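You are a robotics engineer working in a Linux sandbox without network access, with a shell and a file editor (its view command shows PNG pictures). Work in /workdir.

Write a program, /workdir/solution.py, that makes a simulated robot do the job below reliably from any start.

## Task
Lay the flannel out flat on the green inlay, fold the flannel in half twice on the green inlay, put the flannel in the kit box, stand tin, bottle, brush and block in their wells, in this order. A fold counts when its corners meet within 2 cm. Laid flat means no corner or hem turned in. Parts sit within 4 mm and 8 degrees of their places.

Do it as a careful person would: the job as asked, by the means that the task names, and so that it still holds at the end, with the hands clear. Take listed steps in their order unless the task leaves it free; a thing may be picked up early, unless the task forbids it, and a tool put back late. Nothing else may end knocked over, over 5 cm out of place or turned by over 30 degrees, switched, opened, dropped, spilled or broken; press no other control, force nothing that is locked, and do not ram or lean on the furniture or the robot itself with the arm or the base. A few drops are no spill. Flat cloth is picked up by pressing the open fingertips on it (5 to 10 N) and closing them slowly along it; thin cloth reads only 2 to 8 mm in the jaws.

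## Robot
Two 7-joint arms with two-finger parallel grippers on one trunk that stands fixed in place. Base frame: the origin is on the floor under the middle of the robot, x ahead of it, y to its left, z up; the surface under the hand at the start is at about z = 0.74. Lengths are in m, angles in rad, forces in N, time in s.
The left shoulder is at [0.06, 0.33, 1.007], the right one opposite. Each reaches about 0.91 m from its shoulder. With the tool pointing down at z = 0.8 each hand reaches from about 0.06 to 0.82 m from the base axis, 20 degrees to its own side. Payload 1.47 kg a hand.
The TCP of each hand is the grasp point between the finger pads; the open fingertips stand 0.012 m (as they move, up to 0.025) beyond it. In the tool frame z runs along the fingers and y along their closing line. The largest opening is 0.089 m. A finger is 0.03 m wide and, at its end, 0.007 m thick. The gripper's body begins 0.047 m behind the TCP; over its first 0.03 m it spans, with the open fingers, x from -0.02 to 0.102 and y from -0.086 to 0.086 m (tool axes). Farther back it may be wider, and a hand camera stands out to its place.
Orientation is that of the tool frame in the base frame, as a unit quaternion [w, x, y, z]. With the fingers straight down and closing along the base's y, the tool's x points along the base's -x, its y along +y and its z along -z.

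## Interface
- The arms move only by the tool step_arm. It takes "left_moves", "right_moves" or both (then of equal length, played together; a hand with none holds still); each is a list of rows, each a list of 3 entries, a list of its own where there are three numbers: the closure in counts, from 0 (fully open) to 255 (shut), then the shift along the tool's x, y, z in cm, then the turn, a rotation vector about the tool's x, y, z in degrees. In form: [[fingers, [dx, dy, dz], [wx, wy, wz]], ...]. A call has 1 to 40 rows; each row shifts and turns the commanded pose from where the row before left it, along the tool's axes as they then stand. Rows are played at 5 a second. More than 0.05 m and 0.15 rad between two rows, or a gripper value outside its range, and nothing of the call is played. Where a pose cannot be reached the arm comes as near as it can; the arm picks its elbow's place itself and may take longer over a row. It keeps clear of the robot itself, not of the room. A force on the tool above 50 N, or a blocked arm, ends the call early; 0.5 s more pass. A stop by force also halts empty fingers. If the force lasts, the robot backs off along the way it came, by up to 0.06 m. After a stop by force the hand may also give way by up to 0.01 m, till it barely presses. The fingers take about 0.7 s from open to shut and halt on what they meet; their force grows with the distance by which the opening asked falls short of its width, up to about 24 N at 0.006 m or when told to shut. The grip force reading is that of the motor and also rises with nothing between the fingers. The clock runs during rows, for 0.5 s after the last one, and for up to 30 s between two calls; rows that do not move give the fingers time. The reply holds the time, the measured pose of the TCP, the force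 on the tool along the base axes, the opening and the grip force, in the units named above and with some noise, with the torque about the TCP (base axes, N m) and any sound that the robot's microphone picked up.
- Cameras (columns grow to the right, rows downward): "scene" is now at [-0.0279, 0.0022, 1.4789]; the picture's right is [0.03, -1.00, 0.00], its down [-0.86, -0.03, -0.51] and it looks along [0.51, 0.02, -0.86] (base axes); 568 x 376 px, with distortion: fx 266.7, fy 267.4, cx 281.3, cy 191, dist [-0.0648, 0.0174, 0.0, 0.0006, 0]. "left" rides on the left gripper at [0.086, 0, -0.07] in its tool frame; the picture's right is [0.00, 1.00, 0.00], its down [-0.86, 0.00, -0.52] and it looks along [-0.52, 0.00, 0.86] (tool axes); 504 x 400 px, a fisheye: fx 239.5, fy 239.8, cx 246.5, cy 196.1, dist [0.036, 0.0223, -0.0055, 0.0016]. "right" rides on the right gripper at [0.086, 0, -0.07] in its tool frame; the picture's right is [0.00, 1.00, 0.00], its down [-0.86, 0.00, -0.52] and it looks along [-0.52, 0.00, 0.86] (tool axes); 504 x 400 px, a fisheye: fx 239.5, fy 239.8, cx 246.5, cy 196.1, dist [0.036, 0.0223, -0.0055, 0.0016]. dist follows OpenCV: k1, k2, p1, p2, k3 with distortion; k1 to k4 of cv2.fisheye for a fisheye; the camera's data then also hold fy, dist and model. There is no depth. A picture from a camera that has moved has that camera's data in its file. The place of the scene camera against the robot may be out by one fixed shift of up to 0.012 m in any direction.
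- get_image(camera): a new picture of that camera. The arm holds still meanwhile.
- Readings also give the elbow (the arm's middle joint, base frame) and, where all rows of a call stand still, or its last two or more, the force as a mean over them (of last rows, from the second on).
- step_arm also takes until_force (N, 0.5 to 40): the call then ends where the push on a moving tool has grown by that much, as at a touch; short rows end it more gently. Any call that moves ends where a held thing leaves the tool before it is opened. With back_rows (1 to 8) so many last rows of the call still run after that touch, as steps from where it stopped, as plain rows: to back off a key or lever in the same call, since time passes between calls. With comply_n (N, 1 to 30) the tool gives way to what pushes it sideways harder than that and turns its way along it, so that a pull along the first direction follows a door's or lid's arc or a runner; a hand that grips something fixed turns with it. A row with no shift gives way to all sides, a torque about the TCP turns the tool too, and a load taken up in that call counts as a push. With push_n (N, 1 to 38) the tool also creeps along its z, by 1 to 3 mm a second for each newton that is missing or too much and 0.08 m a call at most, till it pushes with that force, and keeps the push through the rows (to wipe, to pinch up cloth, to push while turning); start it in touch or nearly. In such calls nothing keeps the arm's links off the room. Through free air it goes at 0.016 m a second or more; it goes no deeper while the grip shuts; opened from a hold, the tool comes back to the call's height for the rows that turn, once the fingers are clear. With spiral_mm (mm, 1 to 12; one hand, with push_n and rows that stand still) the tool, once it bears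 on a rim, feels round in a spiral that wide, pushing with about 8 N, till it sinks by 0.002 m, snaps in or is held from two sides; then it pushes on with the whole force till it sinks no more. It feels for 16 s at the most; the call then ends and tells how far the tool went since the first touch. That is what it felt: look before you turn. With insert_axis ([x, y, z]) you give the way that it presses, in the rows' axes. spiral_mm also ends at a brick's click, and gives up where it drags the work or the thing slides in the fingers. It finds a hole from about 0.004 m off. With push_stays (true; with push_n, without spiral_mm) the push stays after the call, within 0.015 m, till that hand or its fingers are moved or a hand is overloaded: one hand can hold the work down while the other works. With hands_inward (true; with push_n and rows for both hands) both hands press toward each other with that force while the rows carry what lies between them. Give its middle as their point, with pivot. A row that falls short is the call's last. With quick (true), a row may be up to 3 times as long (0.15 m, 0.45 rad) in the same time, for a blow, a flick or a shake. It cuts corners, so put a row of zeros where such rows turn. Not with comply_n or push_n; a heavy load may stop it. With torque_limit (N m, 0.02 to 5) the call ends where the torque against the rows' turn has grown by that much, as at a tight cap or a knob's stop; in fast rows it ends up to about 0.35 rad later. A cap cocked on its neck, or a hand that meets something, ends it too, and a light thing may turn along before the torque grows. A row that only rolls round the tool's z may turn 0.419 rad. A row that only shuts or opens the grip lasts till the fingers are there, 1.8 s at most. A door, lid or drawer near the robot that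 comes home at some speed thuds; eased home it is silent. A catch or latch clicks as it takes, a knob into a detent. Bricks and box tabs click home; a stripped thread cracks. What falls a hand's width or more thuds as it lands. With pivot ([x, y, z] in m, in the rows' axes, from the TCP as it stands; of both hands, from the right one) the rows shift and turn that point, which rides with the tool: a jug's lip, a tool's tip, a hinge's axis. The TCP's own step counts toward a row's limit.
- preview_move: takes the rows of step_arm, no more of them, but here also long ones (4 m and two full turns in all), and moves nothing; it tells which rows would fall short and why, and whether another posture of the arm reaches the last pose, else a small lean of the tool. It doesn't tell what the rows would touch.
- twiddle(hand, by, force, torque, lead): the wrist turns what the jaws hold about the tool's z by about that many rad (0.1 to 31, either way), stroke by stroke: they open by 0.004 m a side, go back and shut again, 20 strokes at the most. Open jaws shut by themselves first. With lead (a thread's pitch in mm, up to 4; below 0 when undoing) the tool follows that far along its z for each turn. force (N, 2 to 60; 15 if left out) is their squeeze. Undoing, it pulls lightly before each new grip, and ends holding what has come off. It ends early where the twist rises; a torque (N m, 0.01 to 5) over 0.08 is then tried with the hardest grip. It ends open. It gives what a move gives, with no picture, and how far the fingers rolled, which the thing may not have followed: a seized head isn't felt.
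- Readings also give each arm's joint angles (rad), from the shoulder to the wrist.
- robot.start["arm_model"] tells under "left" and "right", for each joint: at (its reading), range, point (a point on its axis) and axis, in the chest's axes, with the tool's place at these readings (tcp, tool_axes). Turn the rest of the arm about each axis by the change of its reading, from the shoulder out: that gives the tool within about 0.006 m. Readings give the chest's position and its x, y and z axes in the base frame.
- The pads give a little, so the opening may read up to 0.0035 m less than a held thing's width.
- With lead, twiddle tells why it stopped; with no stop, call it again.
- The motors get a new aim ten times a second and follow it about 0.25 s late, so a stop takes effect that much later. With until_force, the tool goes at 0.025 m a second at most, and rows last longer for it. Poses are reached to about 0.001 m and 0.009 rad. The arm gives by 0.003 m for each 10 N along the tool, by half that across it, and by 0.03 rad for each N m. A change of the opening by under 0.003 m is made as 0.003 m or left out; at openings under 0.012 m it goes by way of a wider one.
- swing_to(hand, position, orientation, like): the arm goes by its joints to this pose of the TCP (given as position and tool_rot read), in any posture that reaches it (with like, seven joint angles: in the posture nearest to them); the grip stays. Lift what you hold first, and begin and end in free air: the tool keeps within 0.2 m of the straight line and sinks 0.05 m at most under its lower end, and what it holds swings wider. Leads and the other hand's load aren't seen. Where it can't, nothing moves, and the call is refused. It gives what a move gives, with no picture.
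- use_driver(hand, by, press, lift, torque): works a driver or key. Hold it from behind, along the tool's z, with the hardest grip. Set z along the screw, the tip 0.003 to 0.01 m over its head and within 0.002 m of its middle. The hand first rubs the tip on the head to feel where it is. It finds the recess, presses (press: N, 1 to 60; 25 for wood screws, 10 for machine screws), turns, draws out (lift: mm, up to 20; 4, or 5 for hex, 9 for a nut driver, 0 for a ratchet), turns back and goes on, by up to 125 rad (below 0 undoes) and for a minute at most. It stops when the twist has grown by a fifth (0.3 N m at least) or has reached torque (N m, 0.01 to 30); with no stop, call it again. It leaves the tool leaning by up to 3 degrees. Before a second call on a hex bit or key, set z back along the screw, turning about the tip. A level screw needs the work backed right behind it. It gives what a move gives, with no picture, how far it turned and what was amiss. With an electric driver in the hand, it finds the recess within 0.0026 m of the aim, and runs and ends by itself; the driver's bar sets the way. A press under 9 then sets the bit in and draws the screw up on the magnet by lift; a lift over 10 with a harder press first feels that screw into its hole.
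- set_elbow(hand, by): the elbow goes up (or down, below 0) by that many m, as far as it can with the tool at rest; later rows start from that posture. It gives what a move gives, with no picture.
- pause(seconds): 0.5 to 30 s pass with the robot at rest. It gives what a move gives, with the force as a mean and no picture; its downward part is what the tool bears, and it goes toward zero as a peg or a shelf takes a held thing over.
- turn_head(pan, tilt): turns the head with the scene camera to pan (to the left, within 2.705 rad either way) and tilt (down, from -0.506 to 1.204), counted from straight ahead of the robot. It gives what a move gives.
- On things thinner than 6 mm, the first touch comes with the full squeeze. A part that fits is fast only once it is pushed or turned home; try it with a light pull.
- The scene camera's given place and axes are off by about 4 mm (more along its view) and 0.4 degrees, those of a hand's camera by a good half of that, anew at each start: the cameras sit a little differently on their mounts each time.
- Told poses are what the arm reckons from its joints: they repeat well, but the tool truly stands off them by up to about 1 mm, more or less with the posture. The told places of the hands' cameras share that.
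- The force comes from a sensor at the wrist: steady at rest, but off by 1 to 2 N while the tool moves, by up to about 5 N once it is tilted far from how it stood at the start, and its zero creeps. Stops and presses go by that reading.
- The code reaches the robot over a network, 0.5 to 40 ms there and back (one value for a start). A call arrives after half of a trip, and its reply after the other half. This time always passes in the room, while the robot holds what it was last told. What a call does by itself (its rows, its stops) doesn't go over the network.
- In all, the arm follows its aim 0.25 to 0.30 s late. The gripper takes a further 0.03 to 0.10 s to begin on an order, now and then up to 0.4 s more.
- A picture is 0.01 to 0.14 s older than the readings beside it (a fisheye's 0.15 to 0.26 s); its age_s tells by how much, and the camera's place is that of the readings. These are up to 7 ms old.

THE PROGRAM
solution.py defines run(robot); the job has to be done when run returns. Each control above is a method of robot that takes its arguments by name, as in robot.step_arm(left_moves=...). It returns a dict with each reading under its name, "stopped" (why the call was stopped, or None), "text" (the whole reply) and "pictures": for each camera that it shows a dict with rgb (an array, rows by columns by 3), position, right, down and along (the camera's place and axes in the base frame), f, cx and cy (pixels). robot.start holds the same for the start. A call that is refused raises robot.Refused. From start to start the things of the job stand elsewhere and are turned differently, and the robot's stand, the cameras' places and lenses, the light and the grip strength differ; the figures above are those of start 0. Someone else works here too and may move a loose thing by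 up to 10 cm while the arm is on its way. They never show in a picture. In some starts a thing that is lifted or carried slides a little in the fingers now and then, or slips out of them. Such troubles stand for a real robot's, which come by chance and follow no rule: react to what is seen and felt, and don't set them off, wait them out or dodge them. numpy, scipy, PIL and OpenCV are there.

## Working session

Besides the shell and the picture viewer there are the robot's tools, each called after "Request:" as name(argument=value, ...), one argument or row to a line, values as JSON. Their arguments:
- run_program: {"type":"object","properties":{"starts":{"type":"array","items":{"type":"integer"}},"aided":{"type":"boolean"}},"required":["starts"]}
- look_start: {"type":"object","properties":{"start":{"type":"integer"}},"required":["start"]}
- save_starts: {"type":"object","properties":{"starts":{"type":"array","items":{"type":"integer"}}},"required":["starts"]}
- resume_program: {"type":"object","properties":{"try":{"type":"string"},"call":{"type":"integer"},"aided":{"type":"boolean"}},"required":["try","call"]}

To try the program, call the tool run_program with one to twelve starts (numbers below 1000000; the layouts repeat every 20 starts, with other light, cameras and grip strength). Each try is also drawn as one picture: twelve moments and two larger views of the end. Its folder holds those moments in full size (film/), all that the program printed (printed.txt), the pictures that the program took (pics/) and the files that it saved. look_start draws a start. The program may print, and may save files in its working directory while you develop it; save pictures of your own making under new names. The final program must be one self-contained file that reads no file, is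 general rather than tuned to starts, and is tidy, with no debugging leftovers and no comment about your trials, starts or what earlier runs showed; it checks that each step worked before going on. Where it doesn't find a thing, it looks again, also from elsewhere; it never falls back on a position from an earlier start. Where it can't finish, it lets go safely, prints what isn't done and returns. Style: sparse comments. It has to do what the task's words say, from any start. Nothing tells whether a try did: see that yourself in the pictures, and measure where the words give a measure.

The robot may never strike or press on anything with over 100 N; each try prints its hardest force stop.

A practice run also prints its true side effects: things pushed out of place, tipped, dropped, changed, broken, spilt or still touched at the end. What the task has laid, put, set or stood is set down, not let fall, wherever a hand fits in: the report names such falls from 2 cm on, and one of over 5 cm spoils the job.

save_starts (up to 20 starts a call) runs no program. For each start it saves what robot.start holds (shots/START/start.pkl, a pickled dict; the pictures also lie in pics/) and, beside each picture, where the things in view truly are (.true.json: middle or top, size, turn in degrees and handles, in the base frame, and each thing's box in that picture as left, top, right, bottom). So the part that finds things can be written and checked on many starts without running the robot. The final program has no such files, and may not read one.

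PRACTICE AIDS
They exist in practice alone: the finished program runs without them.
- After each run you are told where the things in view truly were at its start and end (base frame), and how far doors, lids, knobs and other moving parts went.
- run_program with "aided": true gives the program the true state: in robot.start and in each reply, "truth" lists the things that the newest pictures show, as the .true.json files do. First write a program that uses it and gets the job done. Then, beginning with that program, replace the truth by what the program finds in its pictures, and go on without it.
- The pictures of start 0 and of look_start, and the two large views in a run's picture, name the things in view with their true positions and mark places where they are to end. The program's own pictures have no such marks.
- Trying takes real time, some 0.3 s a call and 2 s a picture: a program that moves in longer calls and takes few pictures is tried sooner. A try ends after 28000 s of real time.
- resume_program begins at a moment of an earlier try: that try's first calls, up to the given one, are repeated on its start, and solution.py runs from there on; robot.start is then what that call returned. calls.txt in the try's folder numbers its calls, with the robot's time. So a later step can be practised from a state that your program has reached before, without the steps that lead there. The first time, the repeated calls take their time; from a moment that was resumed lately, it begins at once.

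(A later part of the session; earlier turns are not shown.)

View /tmp/a.png

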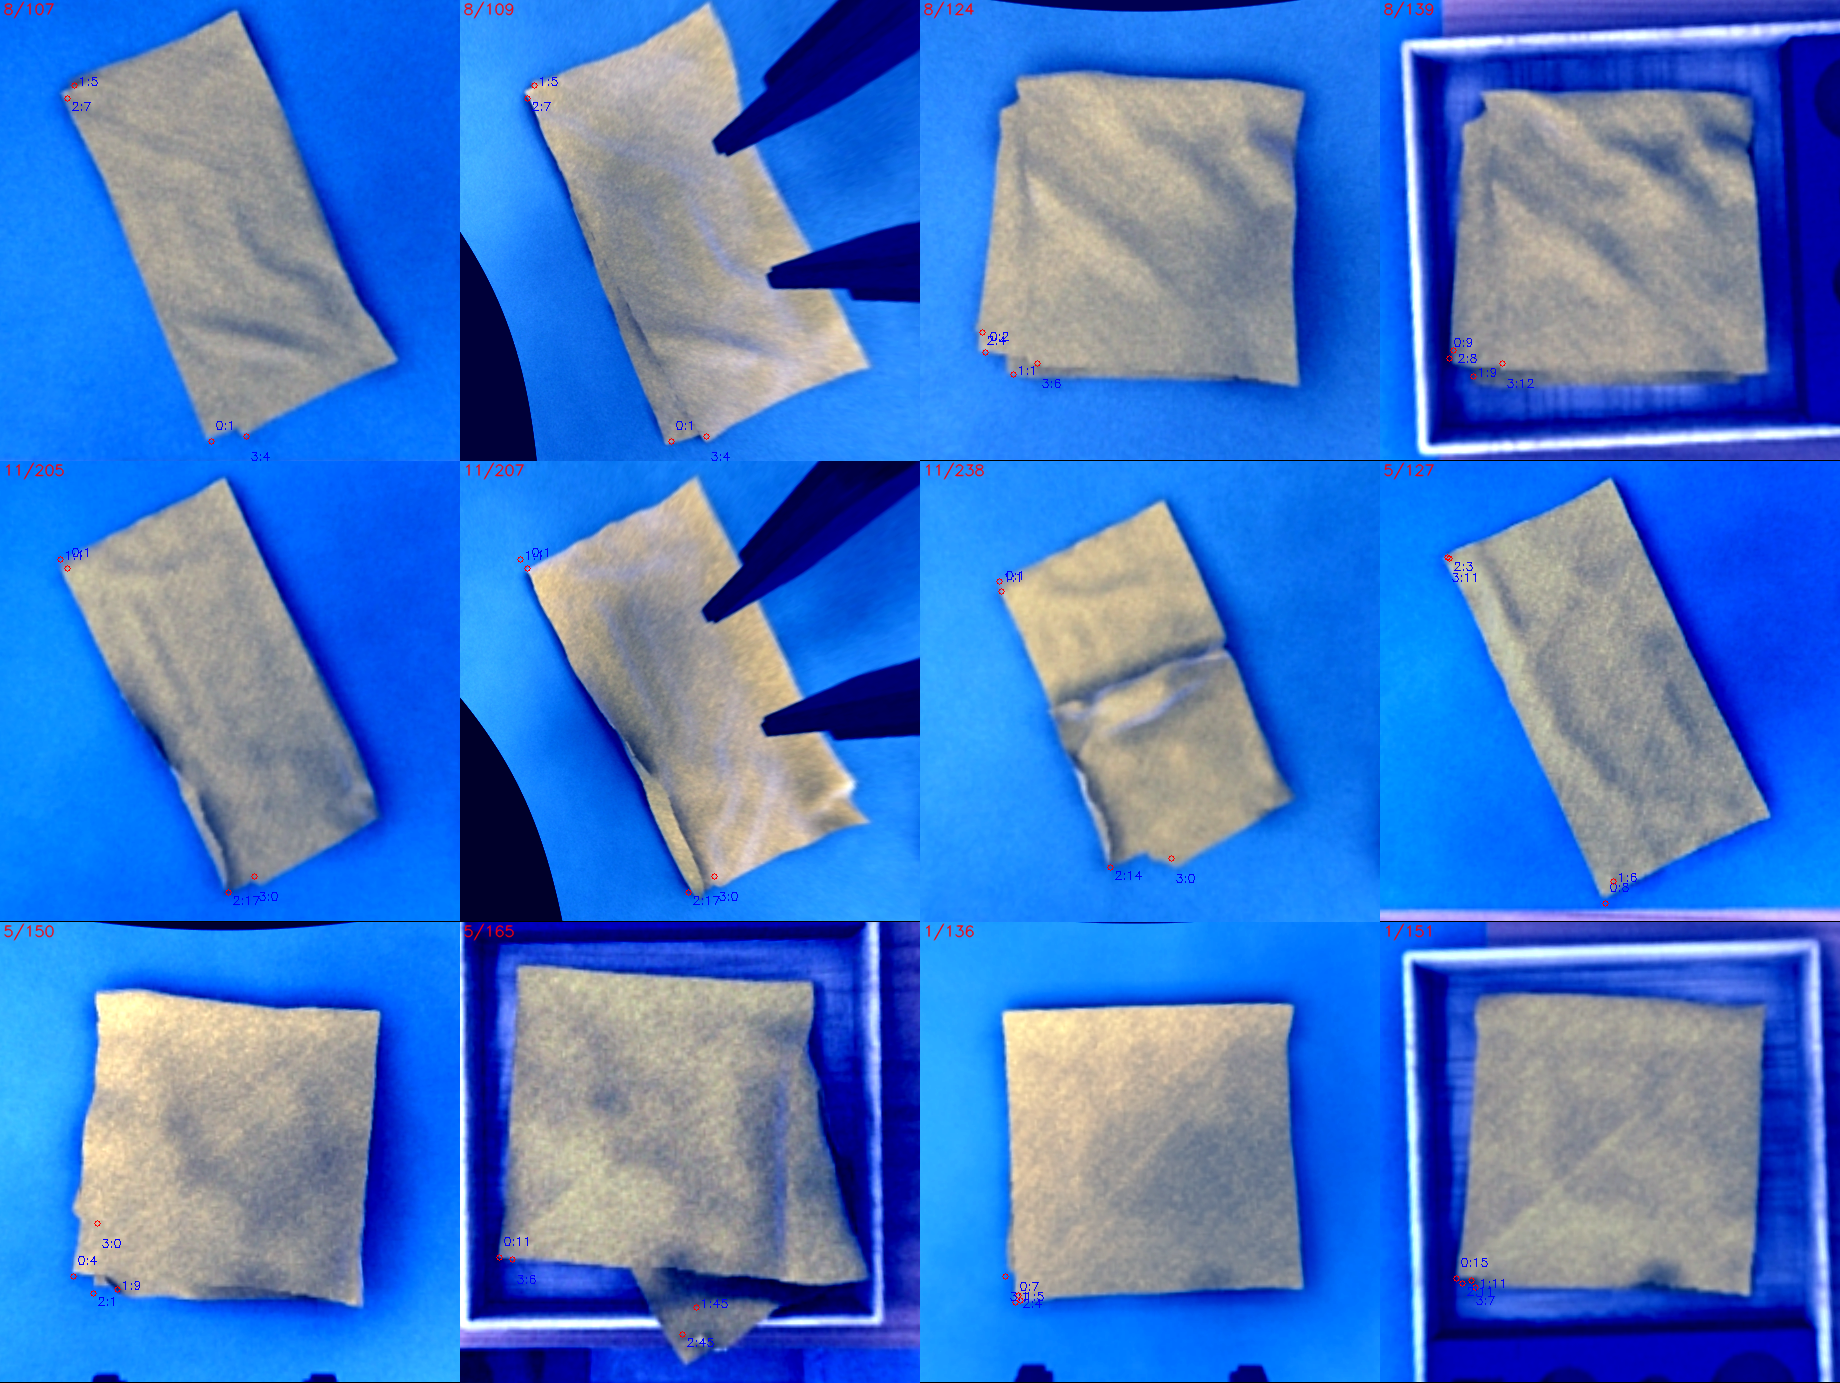

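```bash
cd /workdir && wc -l src/*.py dev/*.py | tail -70 && cat src/85_flannel.py
```

```text
    78 src/00_head.py
    67 src/10_cam.py
    50 src/20_kin.py
   237 src/30_rig.py
   210 src/40_table.py
    93 src/50_cloth.py
   110 src/60_box.py
   195 src/70_things.py
   132 src/72_scene.py
   260 src/75_stow.py
   181 src/80_pincers.py
   465 src/85_flannel.py
    18 src/90_run.py
    93 dev/base.py
    21 dev/c.py
    54 dev/cam.py
    35 dev/dry.py
    77 dev/drycloth.py
    11 dev/dryrun.py
    18 dev/e1.py
    16 dev/e10.py
    42 dev/e11.py
    46 dev/e12.py
    64 dev/e13.py
    75 dev/e14.py
    22 dev/e15.py
    14 dev/e16.py
    10 dev/e17.py
    30 dev/e2.py
    17 dev/e3.py
    54 dev/e4.py
    89 dev/e5.py
    39 dev/e6.py
    27 dev/e7.py
    23 dev/e8.py
    26 dev/e9.py
    24 dev/h2.py
    32 dev/h3.py
    60 dev/harness.py
     1 dev/items.py
    23 dev/k.py
    45 dev/kin.py
     6 dev/mkstate.py
     1 dev/noitems.py
    35 dev/off.py
    20 dev/p1.py
    27 dev/plancheck.py
    30 dev/tools.py
    12 dev/v.py
    17 dev/w.py
    19 dev/x1.py
    25 dev/x2.py
    25 dev/x3.py
     8 dev/x4.py
    17 dev/x5.py
    50 dev/x6.py
     8 dev/x7.py
     6 dev/x8.py
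  3490 total
# Ways of the fingertips while they lay hanging cloth down: distance along the table, and height.
LAY_FLAT = [(-0.41, 0.345), (-0.4, 0.3), (-0.27, 0.245), (-0.19, 0.165), (-0.105, 0.078), (-0.035, 0.02)]
CORNER, ROUNDS, SWAY, ATTEMPTS = 0.042, 16, 0, 5
LAY_FOLD = [(-0.24, 0.15), (-0.14, 0.115), (-0.07, 0.07), (-0.025, 0.033), (0.0, 0.008)]
LAY_IN_BOX = [(-0.13, 0.14), (-0.05, 0.11), (0.0, 0.07), (0.035, 0.035), (0.058, 0.016)]
FLIPS = [(0, 0), (0, 180), (180, 0), (180, 180)]


class Flannel:
    """Lays the flannel flat, folds it twice and puts it in the box."""

    def __init__(self, scene):
        self.scene, self.table, self.rig = scene, scene.table, scene.rig
        self.hands = Pincers(scene)
        self.home = self.work_place()
        self.let_go_at, self.thick = [], []

    def work_place(self):
        """The middle of the flat flannel: as near to the right hand as the things beside the inlay allow."""
        edge = np.array([(x, -SIDE / 2, self.table.z + 0.02) for x in np.linspace(-0.17, 0.19, 19)])
        for dy in np.arange(-0.03, 0.0701, 0.01):
            home = self.table.mid + (np.clip(0.47 - self.table.mid[0], -0.06, -0.01), dy)
            if self.scene.distance(edge + at(home, 0)).min() > 0.055:
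                break
        return home

    def see(self, hand, xy, height=0.42, thickness=0.003):
        """The silhouette from straight above a place, and whether all of it shows."""
        for heading in (0, -90 * SIDES[hand], 90 * SIDES[hand]):
            cam = self.table.view(hand, xy - 0.1 * height * toward(heading), height, heading, 10.0, 0.04)
            if cam:
                mask, known = cloth_plan(self.table, cam, thickness)
                if mask.sum() * self.table.grid.cell ** 2 < 0.002:
                    break
                return Shape(self.table.grid, mask), not (grow(mask, 2) & ~known).any()
        return None, False

    def overview(self, xy=None, height=0.42, thickness=0.003):
        """The whole silhouette, looked for in other places too if it isn't at the expected one."""
        spots = [self.home if xy is None else xy, self.table.mid + (0, 0.15), self.scene.box.mid, self.table.mid]
        for spot in spots:
            for _ in range(3):
                hand = 'left' if spot[1] > self.table.low[1] + 0.08 else 'right'
                self.table.park(*set(HANDS) - {hand})
                shape, whole = self.see(hand, spot, height, thickness)
                if shape is None:
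                    break
                if whole and norm(shape.mid - spot) < 0.25 * height:
                    return shape
                spot, height = shape.mid, 0.46
            if shape:
                return shape
        raise Trouble('the flannel is not to be seen')

    def closer(self, shape, hand, tip):
        """The silhouette and a tip of it as a hovering hand sees them; no tip if it has gone."""
        mask, known = cloth_plan(self.table, self.table.look(hand))
        near = known & (np.linalg.norm(self.table.grid.xy - tip, axis=-1) < 0.09)
        if not (mask & near).any():
            return shape, None
        shape = Shape(self.table.grid, largest(np.where(near, mask, shape.mask)))
        for places, reach in (([place for place, _, _ in shape.tips(155)], 0.03), (shape.line, 0.02)):
            seen = min(places, key=lambda place: norm(place - tip), default=tip + 1)
            if norm(seen - tip) < reach:
                return shape, seen
        return shape, None

    def unmoved(self, shape, poses, thickness=0.003):
        """Whether the hovering hands see the flannel where it was."""
        for hand, (p, _) in poses.items():
            mask, known = cloth_plan(self.table, self.table.look(hand), thickness)
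            near = known & (np.linalg.norm(self.table.grid.xy - p[:2], axis=-1) < 0.11)
            if shrink((mask ^ shape.mask) & near, 2).sum() * self.table.grid.cell ** 2 > 0.00015:
                return False
        return True

    def pinch_tips(self, shape, tips, offsets, headings, staying=None):
        """Pinch the flannel at some offsets from its tips, as seen from close by."""
        def poses(deeper):
            spots = {h: shape.pinch_near(tips[h] + offsets[h], across(toward(headings[h])), PINCH, 0.7) for h in tips}
            return {h: self.hands.pose(h, xy + deeper * unit(shape.mid - xy), 0.004, headings[h]) for h, xy in spots.items()}

        tips = dict(tips)
        if not self.hands.hover(poses(0.0)):
            return False
        for hand in tips:
            shape, tips[hand] = self.closer(shape, hand, tips[hand])
            if tips[hand] is None:
                return False
        return self.hands.pinch([poses(deeper) for deeper in (0.0, 0.006, 0.014)], 8, staying=staying)

    def draw_out(self, shape, tips):
        """Hang the flannel from the first thin tip that the left hand can take and draw it out across the inlay."""
        hands, way = self.hands, toward(58)
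        start = self.home + (-0.12, -0.16)
        for (tip, inward, _), skew, flip in itertools.product(tips, (0, 20, -20), (0, 180)):
            heading = bearing(-inward) + flip + skew
            try:
                pinch = {'left': hands.pose('left', tip + 0.02 * inward, 0.004, heading)}
                stages = [hands.raised(pinch, 0.2)] + [
                    {'left': hands.pose('left', start + u * way, z, 58 + flip + skew)}
                    for u, z in ((0.0, 0.445), (0.39, 0.045), (0.45, 0.011))]
            except Unreachable:
                continue
            if abs(wrap(heading - self.rig.azimuth('left', tip))) < 160 and hands.feasible(stages, pinch):
                if not self.pinch_tips(shape, {'left': tip}, {'left': 0.0}, {'left': heading}):
                    return False
                if self.rig.width('left') > TWO_LAYERS and len(self.thick) < 2:
                    self.thick.append(tip)
                    return False
                self.thick = []
                return hands.go(stages, 0.04)
        return False

    def lay_flat(self, hold, end, side, span=None):
        """Stages that hang the flannel from a hold and lay it out to an end, ahead (side 1) or toward the robot."""
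        span = span or hold.span
        shoulder = self.rig.chain['right'].point[0]
        farthest = shoulder[0] + np.sqrt(0.79 ** 2 - (end[1] - 0.115 - shoulder[1]) ** 2)
        first = np.clip(end[0] + side * LAY_FLAT[0][0], 0.24, farthest)
        scale = abs(first - end[0]) / -LAY_FLAT[0][0]
        hang = (np.array([first, end[1]]), LAY_FLAT[0][1], 90)
        rise = [self.hands.pair(hold, hold.mid, 0.12, hold.angle), *self.hands.glide(hold, (hold.mid, 0.12, hold.angle), hang)]
        lay = [self.hands.pair(hold, end + (side * u * scale ** (u < -0.25), 0), z, 90, span) for u, z in LAY_FLAT]
        return rise, lay + [self.hands.pair(hold, end, 0.007, 90, span)]

    def hang_and_lay(self, end, side, slack, swing=0.0):
        """Lift what both hands hold, take up the slack between them and lay it out."""
        hands, rig = self.hands, self.rig
        hold = Hold(hands.poses())
        if not hands.go(self.lay_flat(hold, end, side)[0], 0.04, rest=2):
            return False
        span = hold.span
        if slack > 0.008:
            before = norm(rig.place('left') - rig.place('right'))
            felt = rig.move(hands.ways(self.lay_flat(hold, end, side, span + slack)[1][:1]), 0.02, until_force=2.0)
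            span += norm(rig.place('left') - rig.place('right')) - before - (0.006 if felt else 0.0)
        lay = self.lay_flat(hold, end, side, span)[1]
        if swing:
            rig.move({h: [(lay[0][h][0] + (u * swing, 0, 0), lay[0][h][1]) for u in (0, 1, 0, 1, 0)] for h in HANDS}, rest=3)
        if not hands.holding() or not hands.go(lay):
            return False
        self.let_go_at = [p[:2] for p, _ in lay[-1].values()]
        return True

    def spread_end(self, side):
        middle = np.clip(0.46 + 0.08 * side, self.table.mid[0] - 0.055, self.table.mid[0] + 0.05)
        return np.array([middle + side * 0.113, self.home[1]])

    def spread(self, shape, tips, inward, headings, side):
        """Hang the flannel from the ends of a hem, lay it out and smooth those corners outward."""
        hands = self.hands
        if not self.pinch_tips(shape, tips, {h: CORNER * inward[h] for h in HANDS}, headings, inward):
            return False
        if not self.hang_and_lay(self.spread_end(side), side, SIDE - 0.004 - norm(tips['left'] - tips['right'])):
            return False
        hands.press(HANDS, OPENING, 5, {h: unit((-side, -SIDES[h])) for h in HANDS})
        self.rig.move({h: [(self.rig.place(h) + UP * 0.1, None)] for h in HANDS})
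        return True

    def likely_corners(self, shape):
        """The tips of a heap, first those that are near and look right-angled at any scale."""
< truncated lines 252-286 >
....shoulders(shape, held), (0, 180)):
            # The larger part goes down on its face, so that its creases turn up, where they can be wiped open.
            side = 1 if across(held - tip) @ (shape.mid - tip) < 0 else -1
            heading = bearing(held - tip) + flip
            end = (np.clip(0.47 + 0.1 * side, *np.sort(self.table.mid[0] + side * np.array([0.07, 0.17]))), self.home[1] + 0.03)
            try:
                pinch = {'left': hands.poses()['left'], 'right': hands.pose('right', tip, 0.004, heading)}
                if not hands.feasible(sum(self.lay_flat(Hold(pinch), np.array(end), side), []), pinch):
                    continue
            except Unreachable:
                continue
            if not self.pinch_tips(shape, {'right': tip}, {'right': 0.0}, {'right': heading}):
                return False
            if not self.hang_and_lay(np.array(end), side, 0.35 - Hold(hands.poses()).span, side * SWAY):
                return False
            hands.release(HANDS, (0.02 * side, 0.0))
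            return True
        return False

    def hems(self, shape, quad):
        """Pairs of tips that look like the two ends of one hem, the likeliest first."""
        tips = shape.tips(130)
        if shape.area > 0.75 * SIDE ** 2:
            tips = [(shape.nearest(corner), unit(quad.mid - corner), 90 + 2500 * norm(shape.nearest(corner) - corner))
                    for corner in quad.corners]
        found = []
        for a, b in itertools.combinations(tips, 2):
            length, bulge = norm(a[0] - b[0]), shape.bulge(a[0], b[0])
            if 0.23 < length < 0.335 and bulge < 0.04:
                cost = 8 * abs(length - SIDE + 0.004) + 6 * bulge + (abs(a[2] - 92) + abs(b[2] - 92)) / 200
                cost += 0.2 * sum(norm(end[0] - spot) < 0.07 for end in (a, b) for spot in self.let_go_at)
                found.append((cost, a, b))
        return [(a, b) for _, a, b in sorted(found, key=lambda hem: hem[0])]

    def plan_spread(self, shape, quad):
        """The likeliest hem that the hands can take, as the arguments of spread."""
        hands = self.hands
        for ends in self.hems(shape, quad):
            for a, b in sorted((ends, ends[::-1]), key=lambda pair: pair[1][0][1] - pair[0][0][1]):
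                e = unit(a[0] - b[0])
                side = 1 if across(e) @ (shape.mid - a[0]) > 0 else -1
                tips, inward = {'left': a[0], 'right': b[0]}, {}
                for hand, (_, _, angle) in zip(HANDS, (a, b)):
                    slant = np.radians(np.clip(angle, 50, 90) / 2)
                    inward[hand] = side * across(e) * np.sin(slant) - SIDES[hand] * e * np.cos(slant)
                for skew, flips in itertools.product((0, 20, -20), FLIPS) if abs(wrap(bearing(e) - 90)) < 115 else []:
                    headings = {h: bearing(-inward[h]) + flip + skew * (h == 'right') for h, flip in zip(HANDS, flips)}
                    try:
                        wide, shut = ({h: hands.pose(h, tips[h] + depth * inward[h], 0.004, headings[h]) for h in HANDS}
                                      for depth in (CORNER, CORNER + PINCH / 2))
                        stages = self.lay_flat(Hold(shut), self.spread_end(side), side)
                    except Unreachable:
                        continue
                    if hands.feasible([shut, *stages[0], *stages[1]], wide):
                        return tips, inward, headings, side
        return None

    def square_up(self, shape, quad):
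        """Smooth two opposite corners outward to where they belong; tells whether the hands could."""
        shifts = quad.shifts(SIDE)
        k = int(np.argmax(np.linalg.norm(shifts, axis=1).reshape(2, 2).sum(0)))
        ends = sorted((k, k + 2), key=lambda i: -quad.corners[i][1])
        e = unit(np.subtract(*quad.corners[ends]))
        for turns in itertools.product((90, -90, 0, 180), repeat=2):
            try:
                down, out = ({h: self.hands.pose(h, shape.nearest(quad.corners[i]) + slide * (shifts[i] + 0.003 * SIDES[h] * e)
                                                 - 0.03 * SIDES[h] * e, 0.003, bearing(e) + by)
                              for h, i, by in zip(HANDS, ends, turns)} for slide in (0, 1))
            except Unreachable:
                continue
            if self.hands.feasible([out, self.hands.raised(out, 0.09)], down):
                if self.hands.hover(down, 0.02) and self.unmoved(shape, down):
                    self.rig.move(self.hands.ways([down]), 0.03)
                    self.rig.move(self.hands.ways([down] * 2 + [out] * 3), 0.003, push_n=6)
                    self.rig.move({h: [(self.rig.place(h) + UP * 0.09, None)] for h in HANDS}, 0.02)
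                return True
        return False

    def wipe_open(self, shape, quad, corner):
        """Pin the flannel with one finger while the other one wipes a turned-in corner outward."""
        hands, out = self.hands, unit(corner - quad.mid)
        start = corner - (0.022 + 2 * norm(shape.nearest(corner) - corner)) * out
        for hand, by in itertools.product(HANDS if corner[1] > self.home[1] else HANDS[::-1], (90, -90)):
            try:
                down = {hand: hands.pose(hand, start, 0.003, bearing(out) + by, 2 * out)}
            except Unreachable:
                continue
            p, R = down[hand]
            self.table.park(*set(HANDS) - {hand})
            if abs(wrap(bearing(out) + by - self.rig.azimuth(hand, start))) < 150 and hands.feasible(
                    [{hand: (p + at(0.035 * out, 0), R, 0.08)}], down):
                if hands.hover(down, 0.014) and self.unmoved(shape, down):
                    self.rig.move(hands.ways([down]), 0.03)
                    hands.wipe(hand, out)
                return

    def fetch(self, shape):
        """Bring the flannel back onto the inlay."""
        hands, grid = self.hands, self.table.grid
        hand = 'left' if shape.mid[1] > self.table.low[1] + 0.1 else 'right'
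        inside = np.minimum(ndimage.distance_transform_edt(shape.mask) * grid.cell, 0.03)[shape.mask]
        spots = grid.xy[shape.mask]
        level = np.minimum(self.scene.distance(np.c_[spots, np.full(len(spots), self.table.z + Box.RIM)]), 0.022)
        spot = spots[np.argmax(inside + level - 0.02 * np.linalg.norm(spots - shape.mid, axis=1))]
        for heading in self.rig.azimuth(hand, spot) + np.array([0, 60, -60, 120, -120]):
            pinch = {hand: hands.pose(hand, spot, 0.004, heading)}
            if hands.feasible([hands.raised(pinch, 0.05), hands.raised(pinch, 0.2)], pinch) and hands.hover(pinch):
                self.rig.move(hands.ways([pinch]), 0.005, until_force=4)
                hands.pinch([{hand: hands.poses()[hand]}] * 2, 8)
                hands.go([{hand: hands.pose(hand, spot, 0.2, heading)}])
                return

    def is_open(self, shape, quad):
        on_inlay = all(self.table.on_inlay(corner, -0.008) for corner in quad.corners)
        return on_inlay and shape.area > 0.83 * SIDE ** 2 and np.abs(quad.sides - SIDE).max() < 0.05

    def is_flat(self, shape, quad):
        return np.abs(quad.sides - SIDE).max() < 0.016 and quad.blunt < 0.014 and quad.stray < 0.012

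    def flatten(self):
        """Work the flannel until it lies flat and square; gives its silhouette."""
        spreads = pulls = wipes = 0
        for _ in range(ROUNDS):
            shape = self.overview()
            quad = Quad(shape)
            try:
                if self.is_open(shape, quad):
                    corner = max(quad.corners, key=lambda place: norm(shape.nearest(place) - place))
                    if quad.blunt > 0.014 and wipes < 2:
                        wipes += 1
                        self.wipe_open(shape, quad, corner)
                        continue
                    if quad.blunt < 0.014 or spreads >= 3:
                        if np.abs(quad.shifts(SIDE)).max() > 0.004 and pulls < 4 and self.square_up(shape, quad):
                            pulls += 1
                            continue
                        if self.is_flat(shape, quad) or spreads >= 3:
                            return shape
                plan = self.plan_spread(shape, quad) if spreads < 4 and shape.area > 0.42 * SIDE ** 2 else None
                spreads, pulls, wipes = spreads + 1 if plan else 0, 0, 0
                if plan:
                    done = self.spread(shape, *plan)
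                elif self.table.on_inlay(shape.mid, 0.04):
                    done = self.open_heap(shape)
                else:
                    done = self.fetch(shape)
            except Unreachable:
                done = False
            if not done:
                self.hands.abandon(self.home)
        raise Trouble('the flannel does not lie flat')

    def fold(self, shape, spots, apart, mid, angle, rolls, least=None):
        """Pinch a line up, so that the flannel hangs in two halves, and lay it down with that line at a place."""
        hands, onward = self.hands, toward(angle - 90)

        def stages(hold):
            hang = (mid + LAY_FOLD[0][0] * onward, 0.175, angle)
            rise = [hands.pair(hold, hold.mid, z, hold.angle) for z in (0.09, 0.17)]
            rise += hands.glide(hold, (hold.mid, 0.175, hold.angle), hang)
            return rise, [hands.pair(hold, mid + u * onward, z, angle, roll=roll) for (u, z), roll in zip(LAY_FOLD, rolls)]

        e = unit(spots[0][0] - spots[0][1])
        for flips in [(0, 180)] if apart else FLIPS:
            try:
                tries = [{h: hands.pose(h, xy + 0.002 * across(e), 0.003, bearing(e) + flip, -SIDES[h] * apart * e)
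                          for h, xy, flip in zip(HANDS, ends, flips)} for ends in spots]
                if not hands.feasible(sum(stages(Hold(tries[0], apart)), []), tries[0]):
                    continue
                if not hands.hover(tries[0]) or not self.unmoved(shape, tries[0]):
                    return False
                if not hands.pinch(tries, 10 if least else 8, least):
                    break
                rise, lay = stages(Hold(hands.poses(), apart))
            except Unreachable:
                continue
            if hands.go(rise, 0.03, rest=2) and hands.go(lay, 0.025):
                hands.release(HANDS, 0.02 * onward if rolls[-1] else (0.0, 0.0))
                return True
            break
        hands.abandon(self.home)
        return False

    def fold_once(self, shape):
        quad = Quad(shape)
        k = quad.facing(toward(88))
        a, b = quad.middles[k], quad.middles[k - 2]
        spots = [(a - inset * unit(a - b), b + inset * unit(a - b)) for inset in (0.013, 0.018, 0.024)]
        mid = self.home + (0.01, 0) + 0.06 * toward(-65)
        self.fold(shape, spots, 0.0, mid, 25, (0, 0, 5, 10, 15))
        return mid - 0.06 * toward(-65)

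    def fold_twice(self, shape):
        quad = Quad(shape)
        k = min(np.argsort(quad.sides)[2:], key=lambda side: -quad.middles[side] @ toward(115))
        hem, e = quad.middles[k], across(unit(quad.middles[k - 1] - quad.middles[k - 3]))
        e *= np.sign(e @ toward(115))
        spots = [(hem - inset * e, hem - 0.146 * e) for inset in (0.004, 0.004, 0.001, 0.008)]
        mid = self.home + (0.09, -0.05)
        self.fold(shape, spots, 15.0, mid, 90, (0,) * 5, {'left': TWO_LAYERS})
        return mid - (0.055, 0)

    def is_folded(self, shape, times):
        """Whether the silhouette is as small and trim as it is when the corners meet."""
        quad = Quad(shape)
        short, long = np.sort(quad.sides).reshape(2, 2)
        over = np.r_[2 * (short - SIDE / 2), long - SIDE if times == 1 else 2 * (long - SIDE / 2)]
        return over.min() > -0.025 and over.max() < 0.03 and quad.blunt < 0.016 and quad.stray < 0.014

    def scoop(self, poses, back):
        """Close on a fold from beyond it, with the inner fingers staying where they stand."""
        hands = self.hands
        self.rig.move(hands.ways([hands.raised(poses, 0.035, 0.036), poses]), 0.02)
        hands.press(HANDS, [0.036, 0.036, 0.03, 0.025, 0.019, 0.0135, 0, 0, 0], 7, {h: 0.9 * back for h in HANDS})

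    def into_box(self, shape):
        """Take the folded flannel by its fold and slide it into the box over the near rim."""
        hands, box, quad = self.hands, self.scene.box, Quad(shape)
        k = quad.facing(toward(0))
        e = unit(quad.corners[(k + 1) % 4] - quad.corners[k])
        back, bay = across(e), box.world(Box.BAY)
        poses = {h: hands.pose(h, quad.middles[k] + 0.013 * back + SIDES[h] * 0.069 * e, 0.006,
                               bearing(SIDES[h] * e), 7 * back - SIDES[h] * 15 * e) for h in HANDS}

        def stages(hold, angle, height, sway, roll):
            onward = toward(angle - 90)
            lifted, over = (hold.mid + 0.1 * back, height, hold.angle), (bay + LAY_IN_BOX[0][0] * onward, height, angle)
            rise = [hands.pair(hold, hold.mid + u * back, z, hold.angle) for u, z in ((0.01, 0.045), (0.05, 0.12), (0.1, 0.19))]
            carry = [hands.pair(hold, *lifted, roll=roll), *hands.glide(hold, lifted, over, roll=roll, sway=sway)]
            lay = [hands.pair(hold, bay + u * onward, z, angle, roll=roll * share, sway=sway)
                   for (u, z), share in zip(LAY_IN_BOX, (1.0, 0.8, 0.6, 0.4, 0.3))]
            return rise, carry, lay

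        square = wrap(box.yaw - 85, 90) + 85
        for way in itertools.product(square + np.array([0, 5, -5, 10, -10]), (0.26, 0.22), (0, 10, 18), (0, 15, 30, 40)):
            try:
                if not hands.feasible(sum(stages(Hold(poses, 15.0), *way), []), poses):
                    continue
                if not hands.hover(poses, 0.036) or not self.unmoved(shape, poses, 0.008):
                    return
                self.scoop(poses, back)
                hold = Hold(hands.poses(), 15.0)
                hold.span -= 0.004
                rise, carry, lay = stages(hold, *way)
            except Unreachable:
                continue
            if hands.go(rise, 0.03) and hands.go(carry, 0.03) and hands.go(lay, 0.02, until_force=12):
                hands.release()
                return
            break
        hands.abandon(self.home)

    def is_in_box(self, shape):
        return np.abs(self.scene.box.local(shape.line) - Box.BAY).max() < 0.106 and self.is_folded(shape, 2)

    def put_away(self):
        for _ in range(ATTEMPTS):
            shape = self.flatten()
            shape = self.overview(self.fold_once(shape), 0.42, 0.005)
            if not self.is_folded(shape, 1):
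                continue
            shape = self.overview(self.fold_twice(shape), 0.26, 0.008)
            if not self.is_folded(shape, 2):
                continue
            self.scene.find_box()
            self.into_box(shape)
            if self.is_in_box(self.overview(self.scene.box.world(Box.BAY), 0.3, 0.016)):
                return
        raise Trouble('the flannel is not folded in the box')
```

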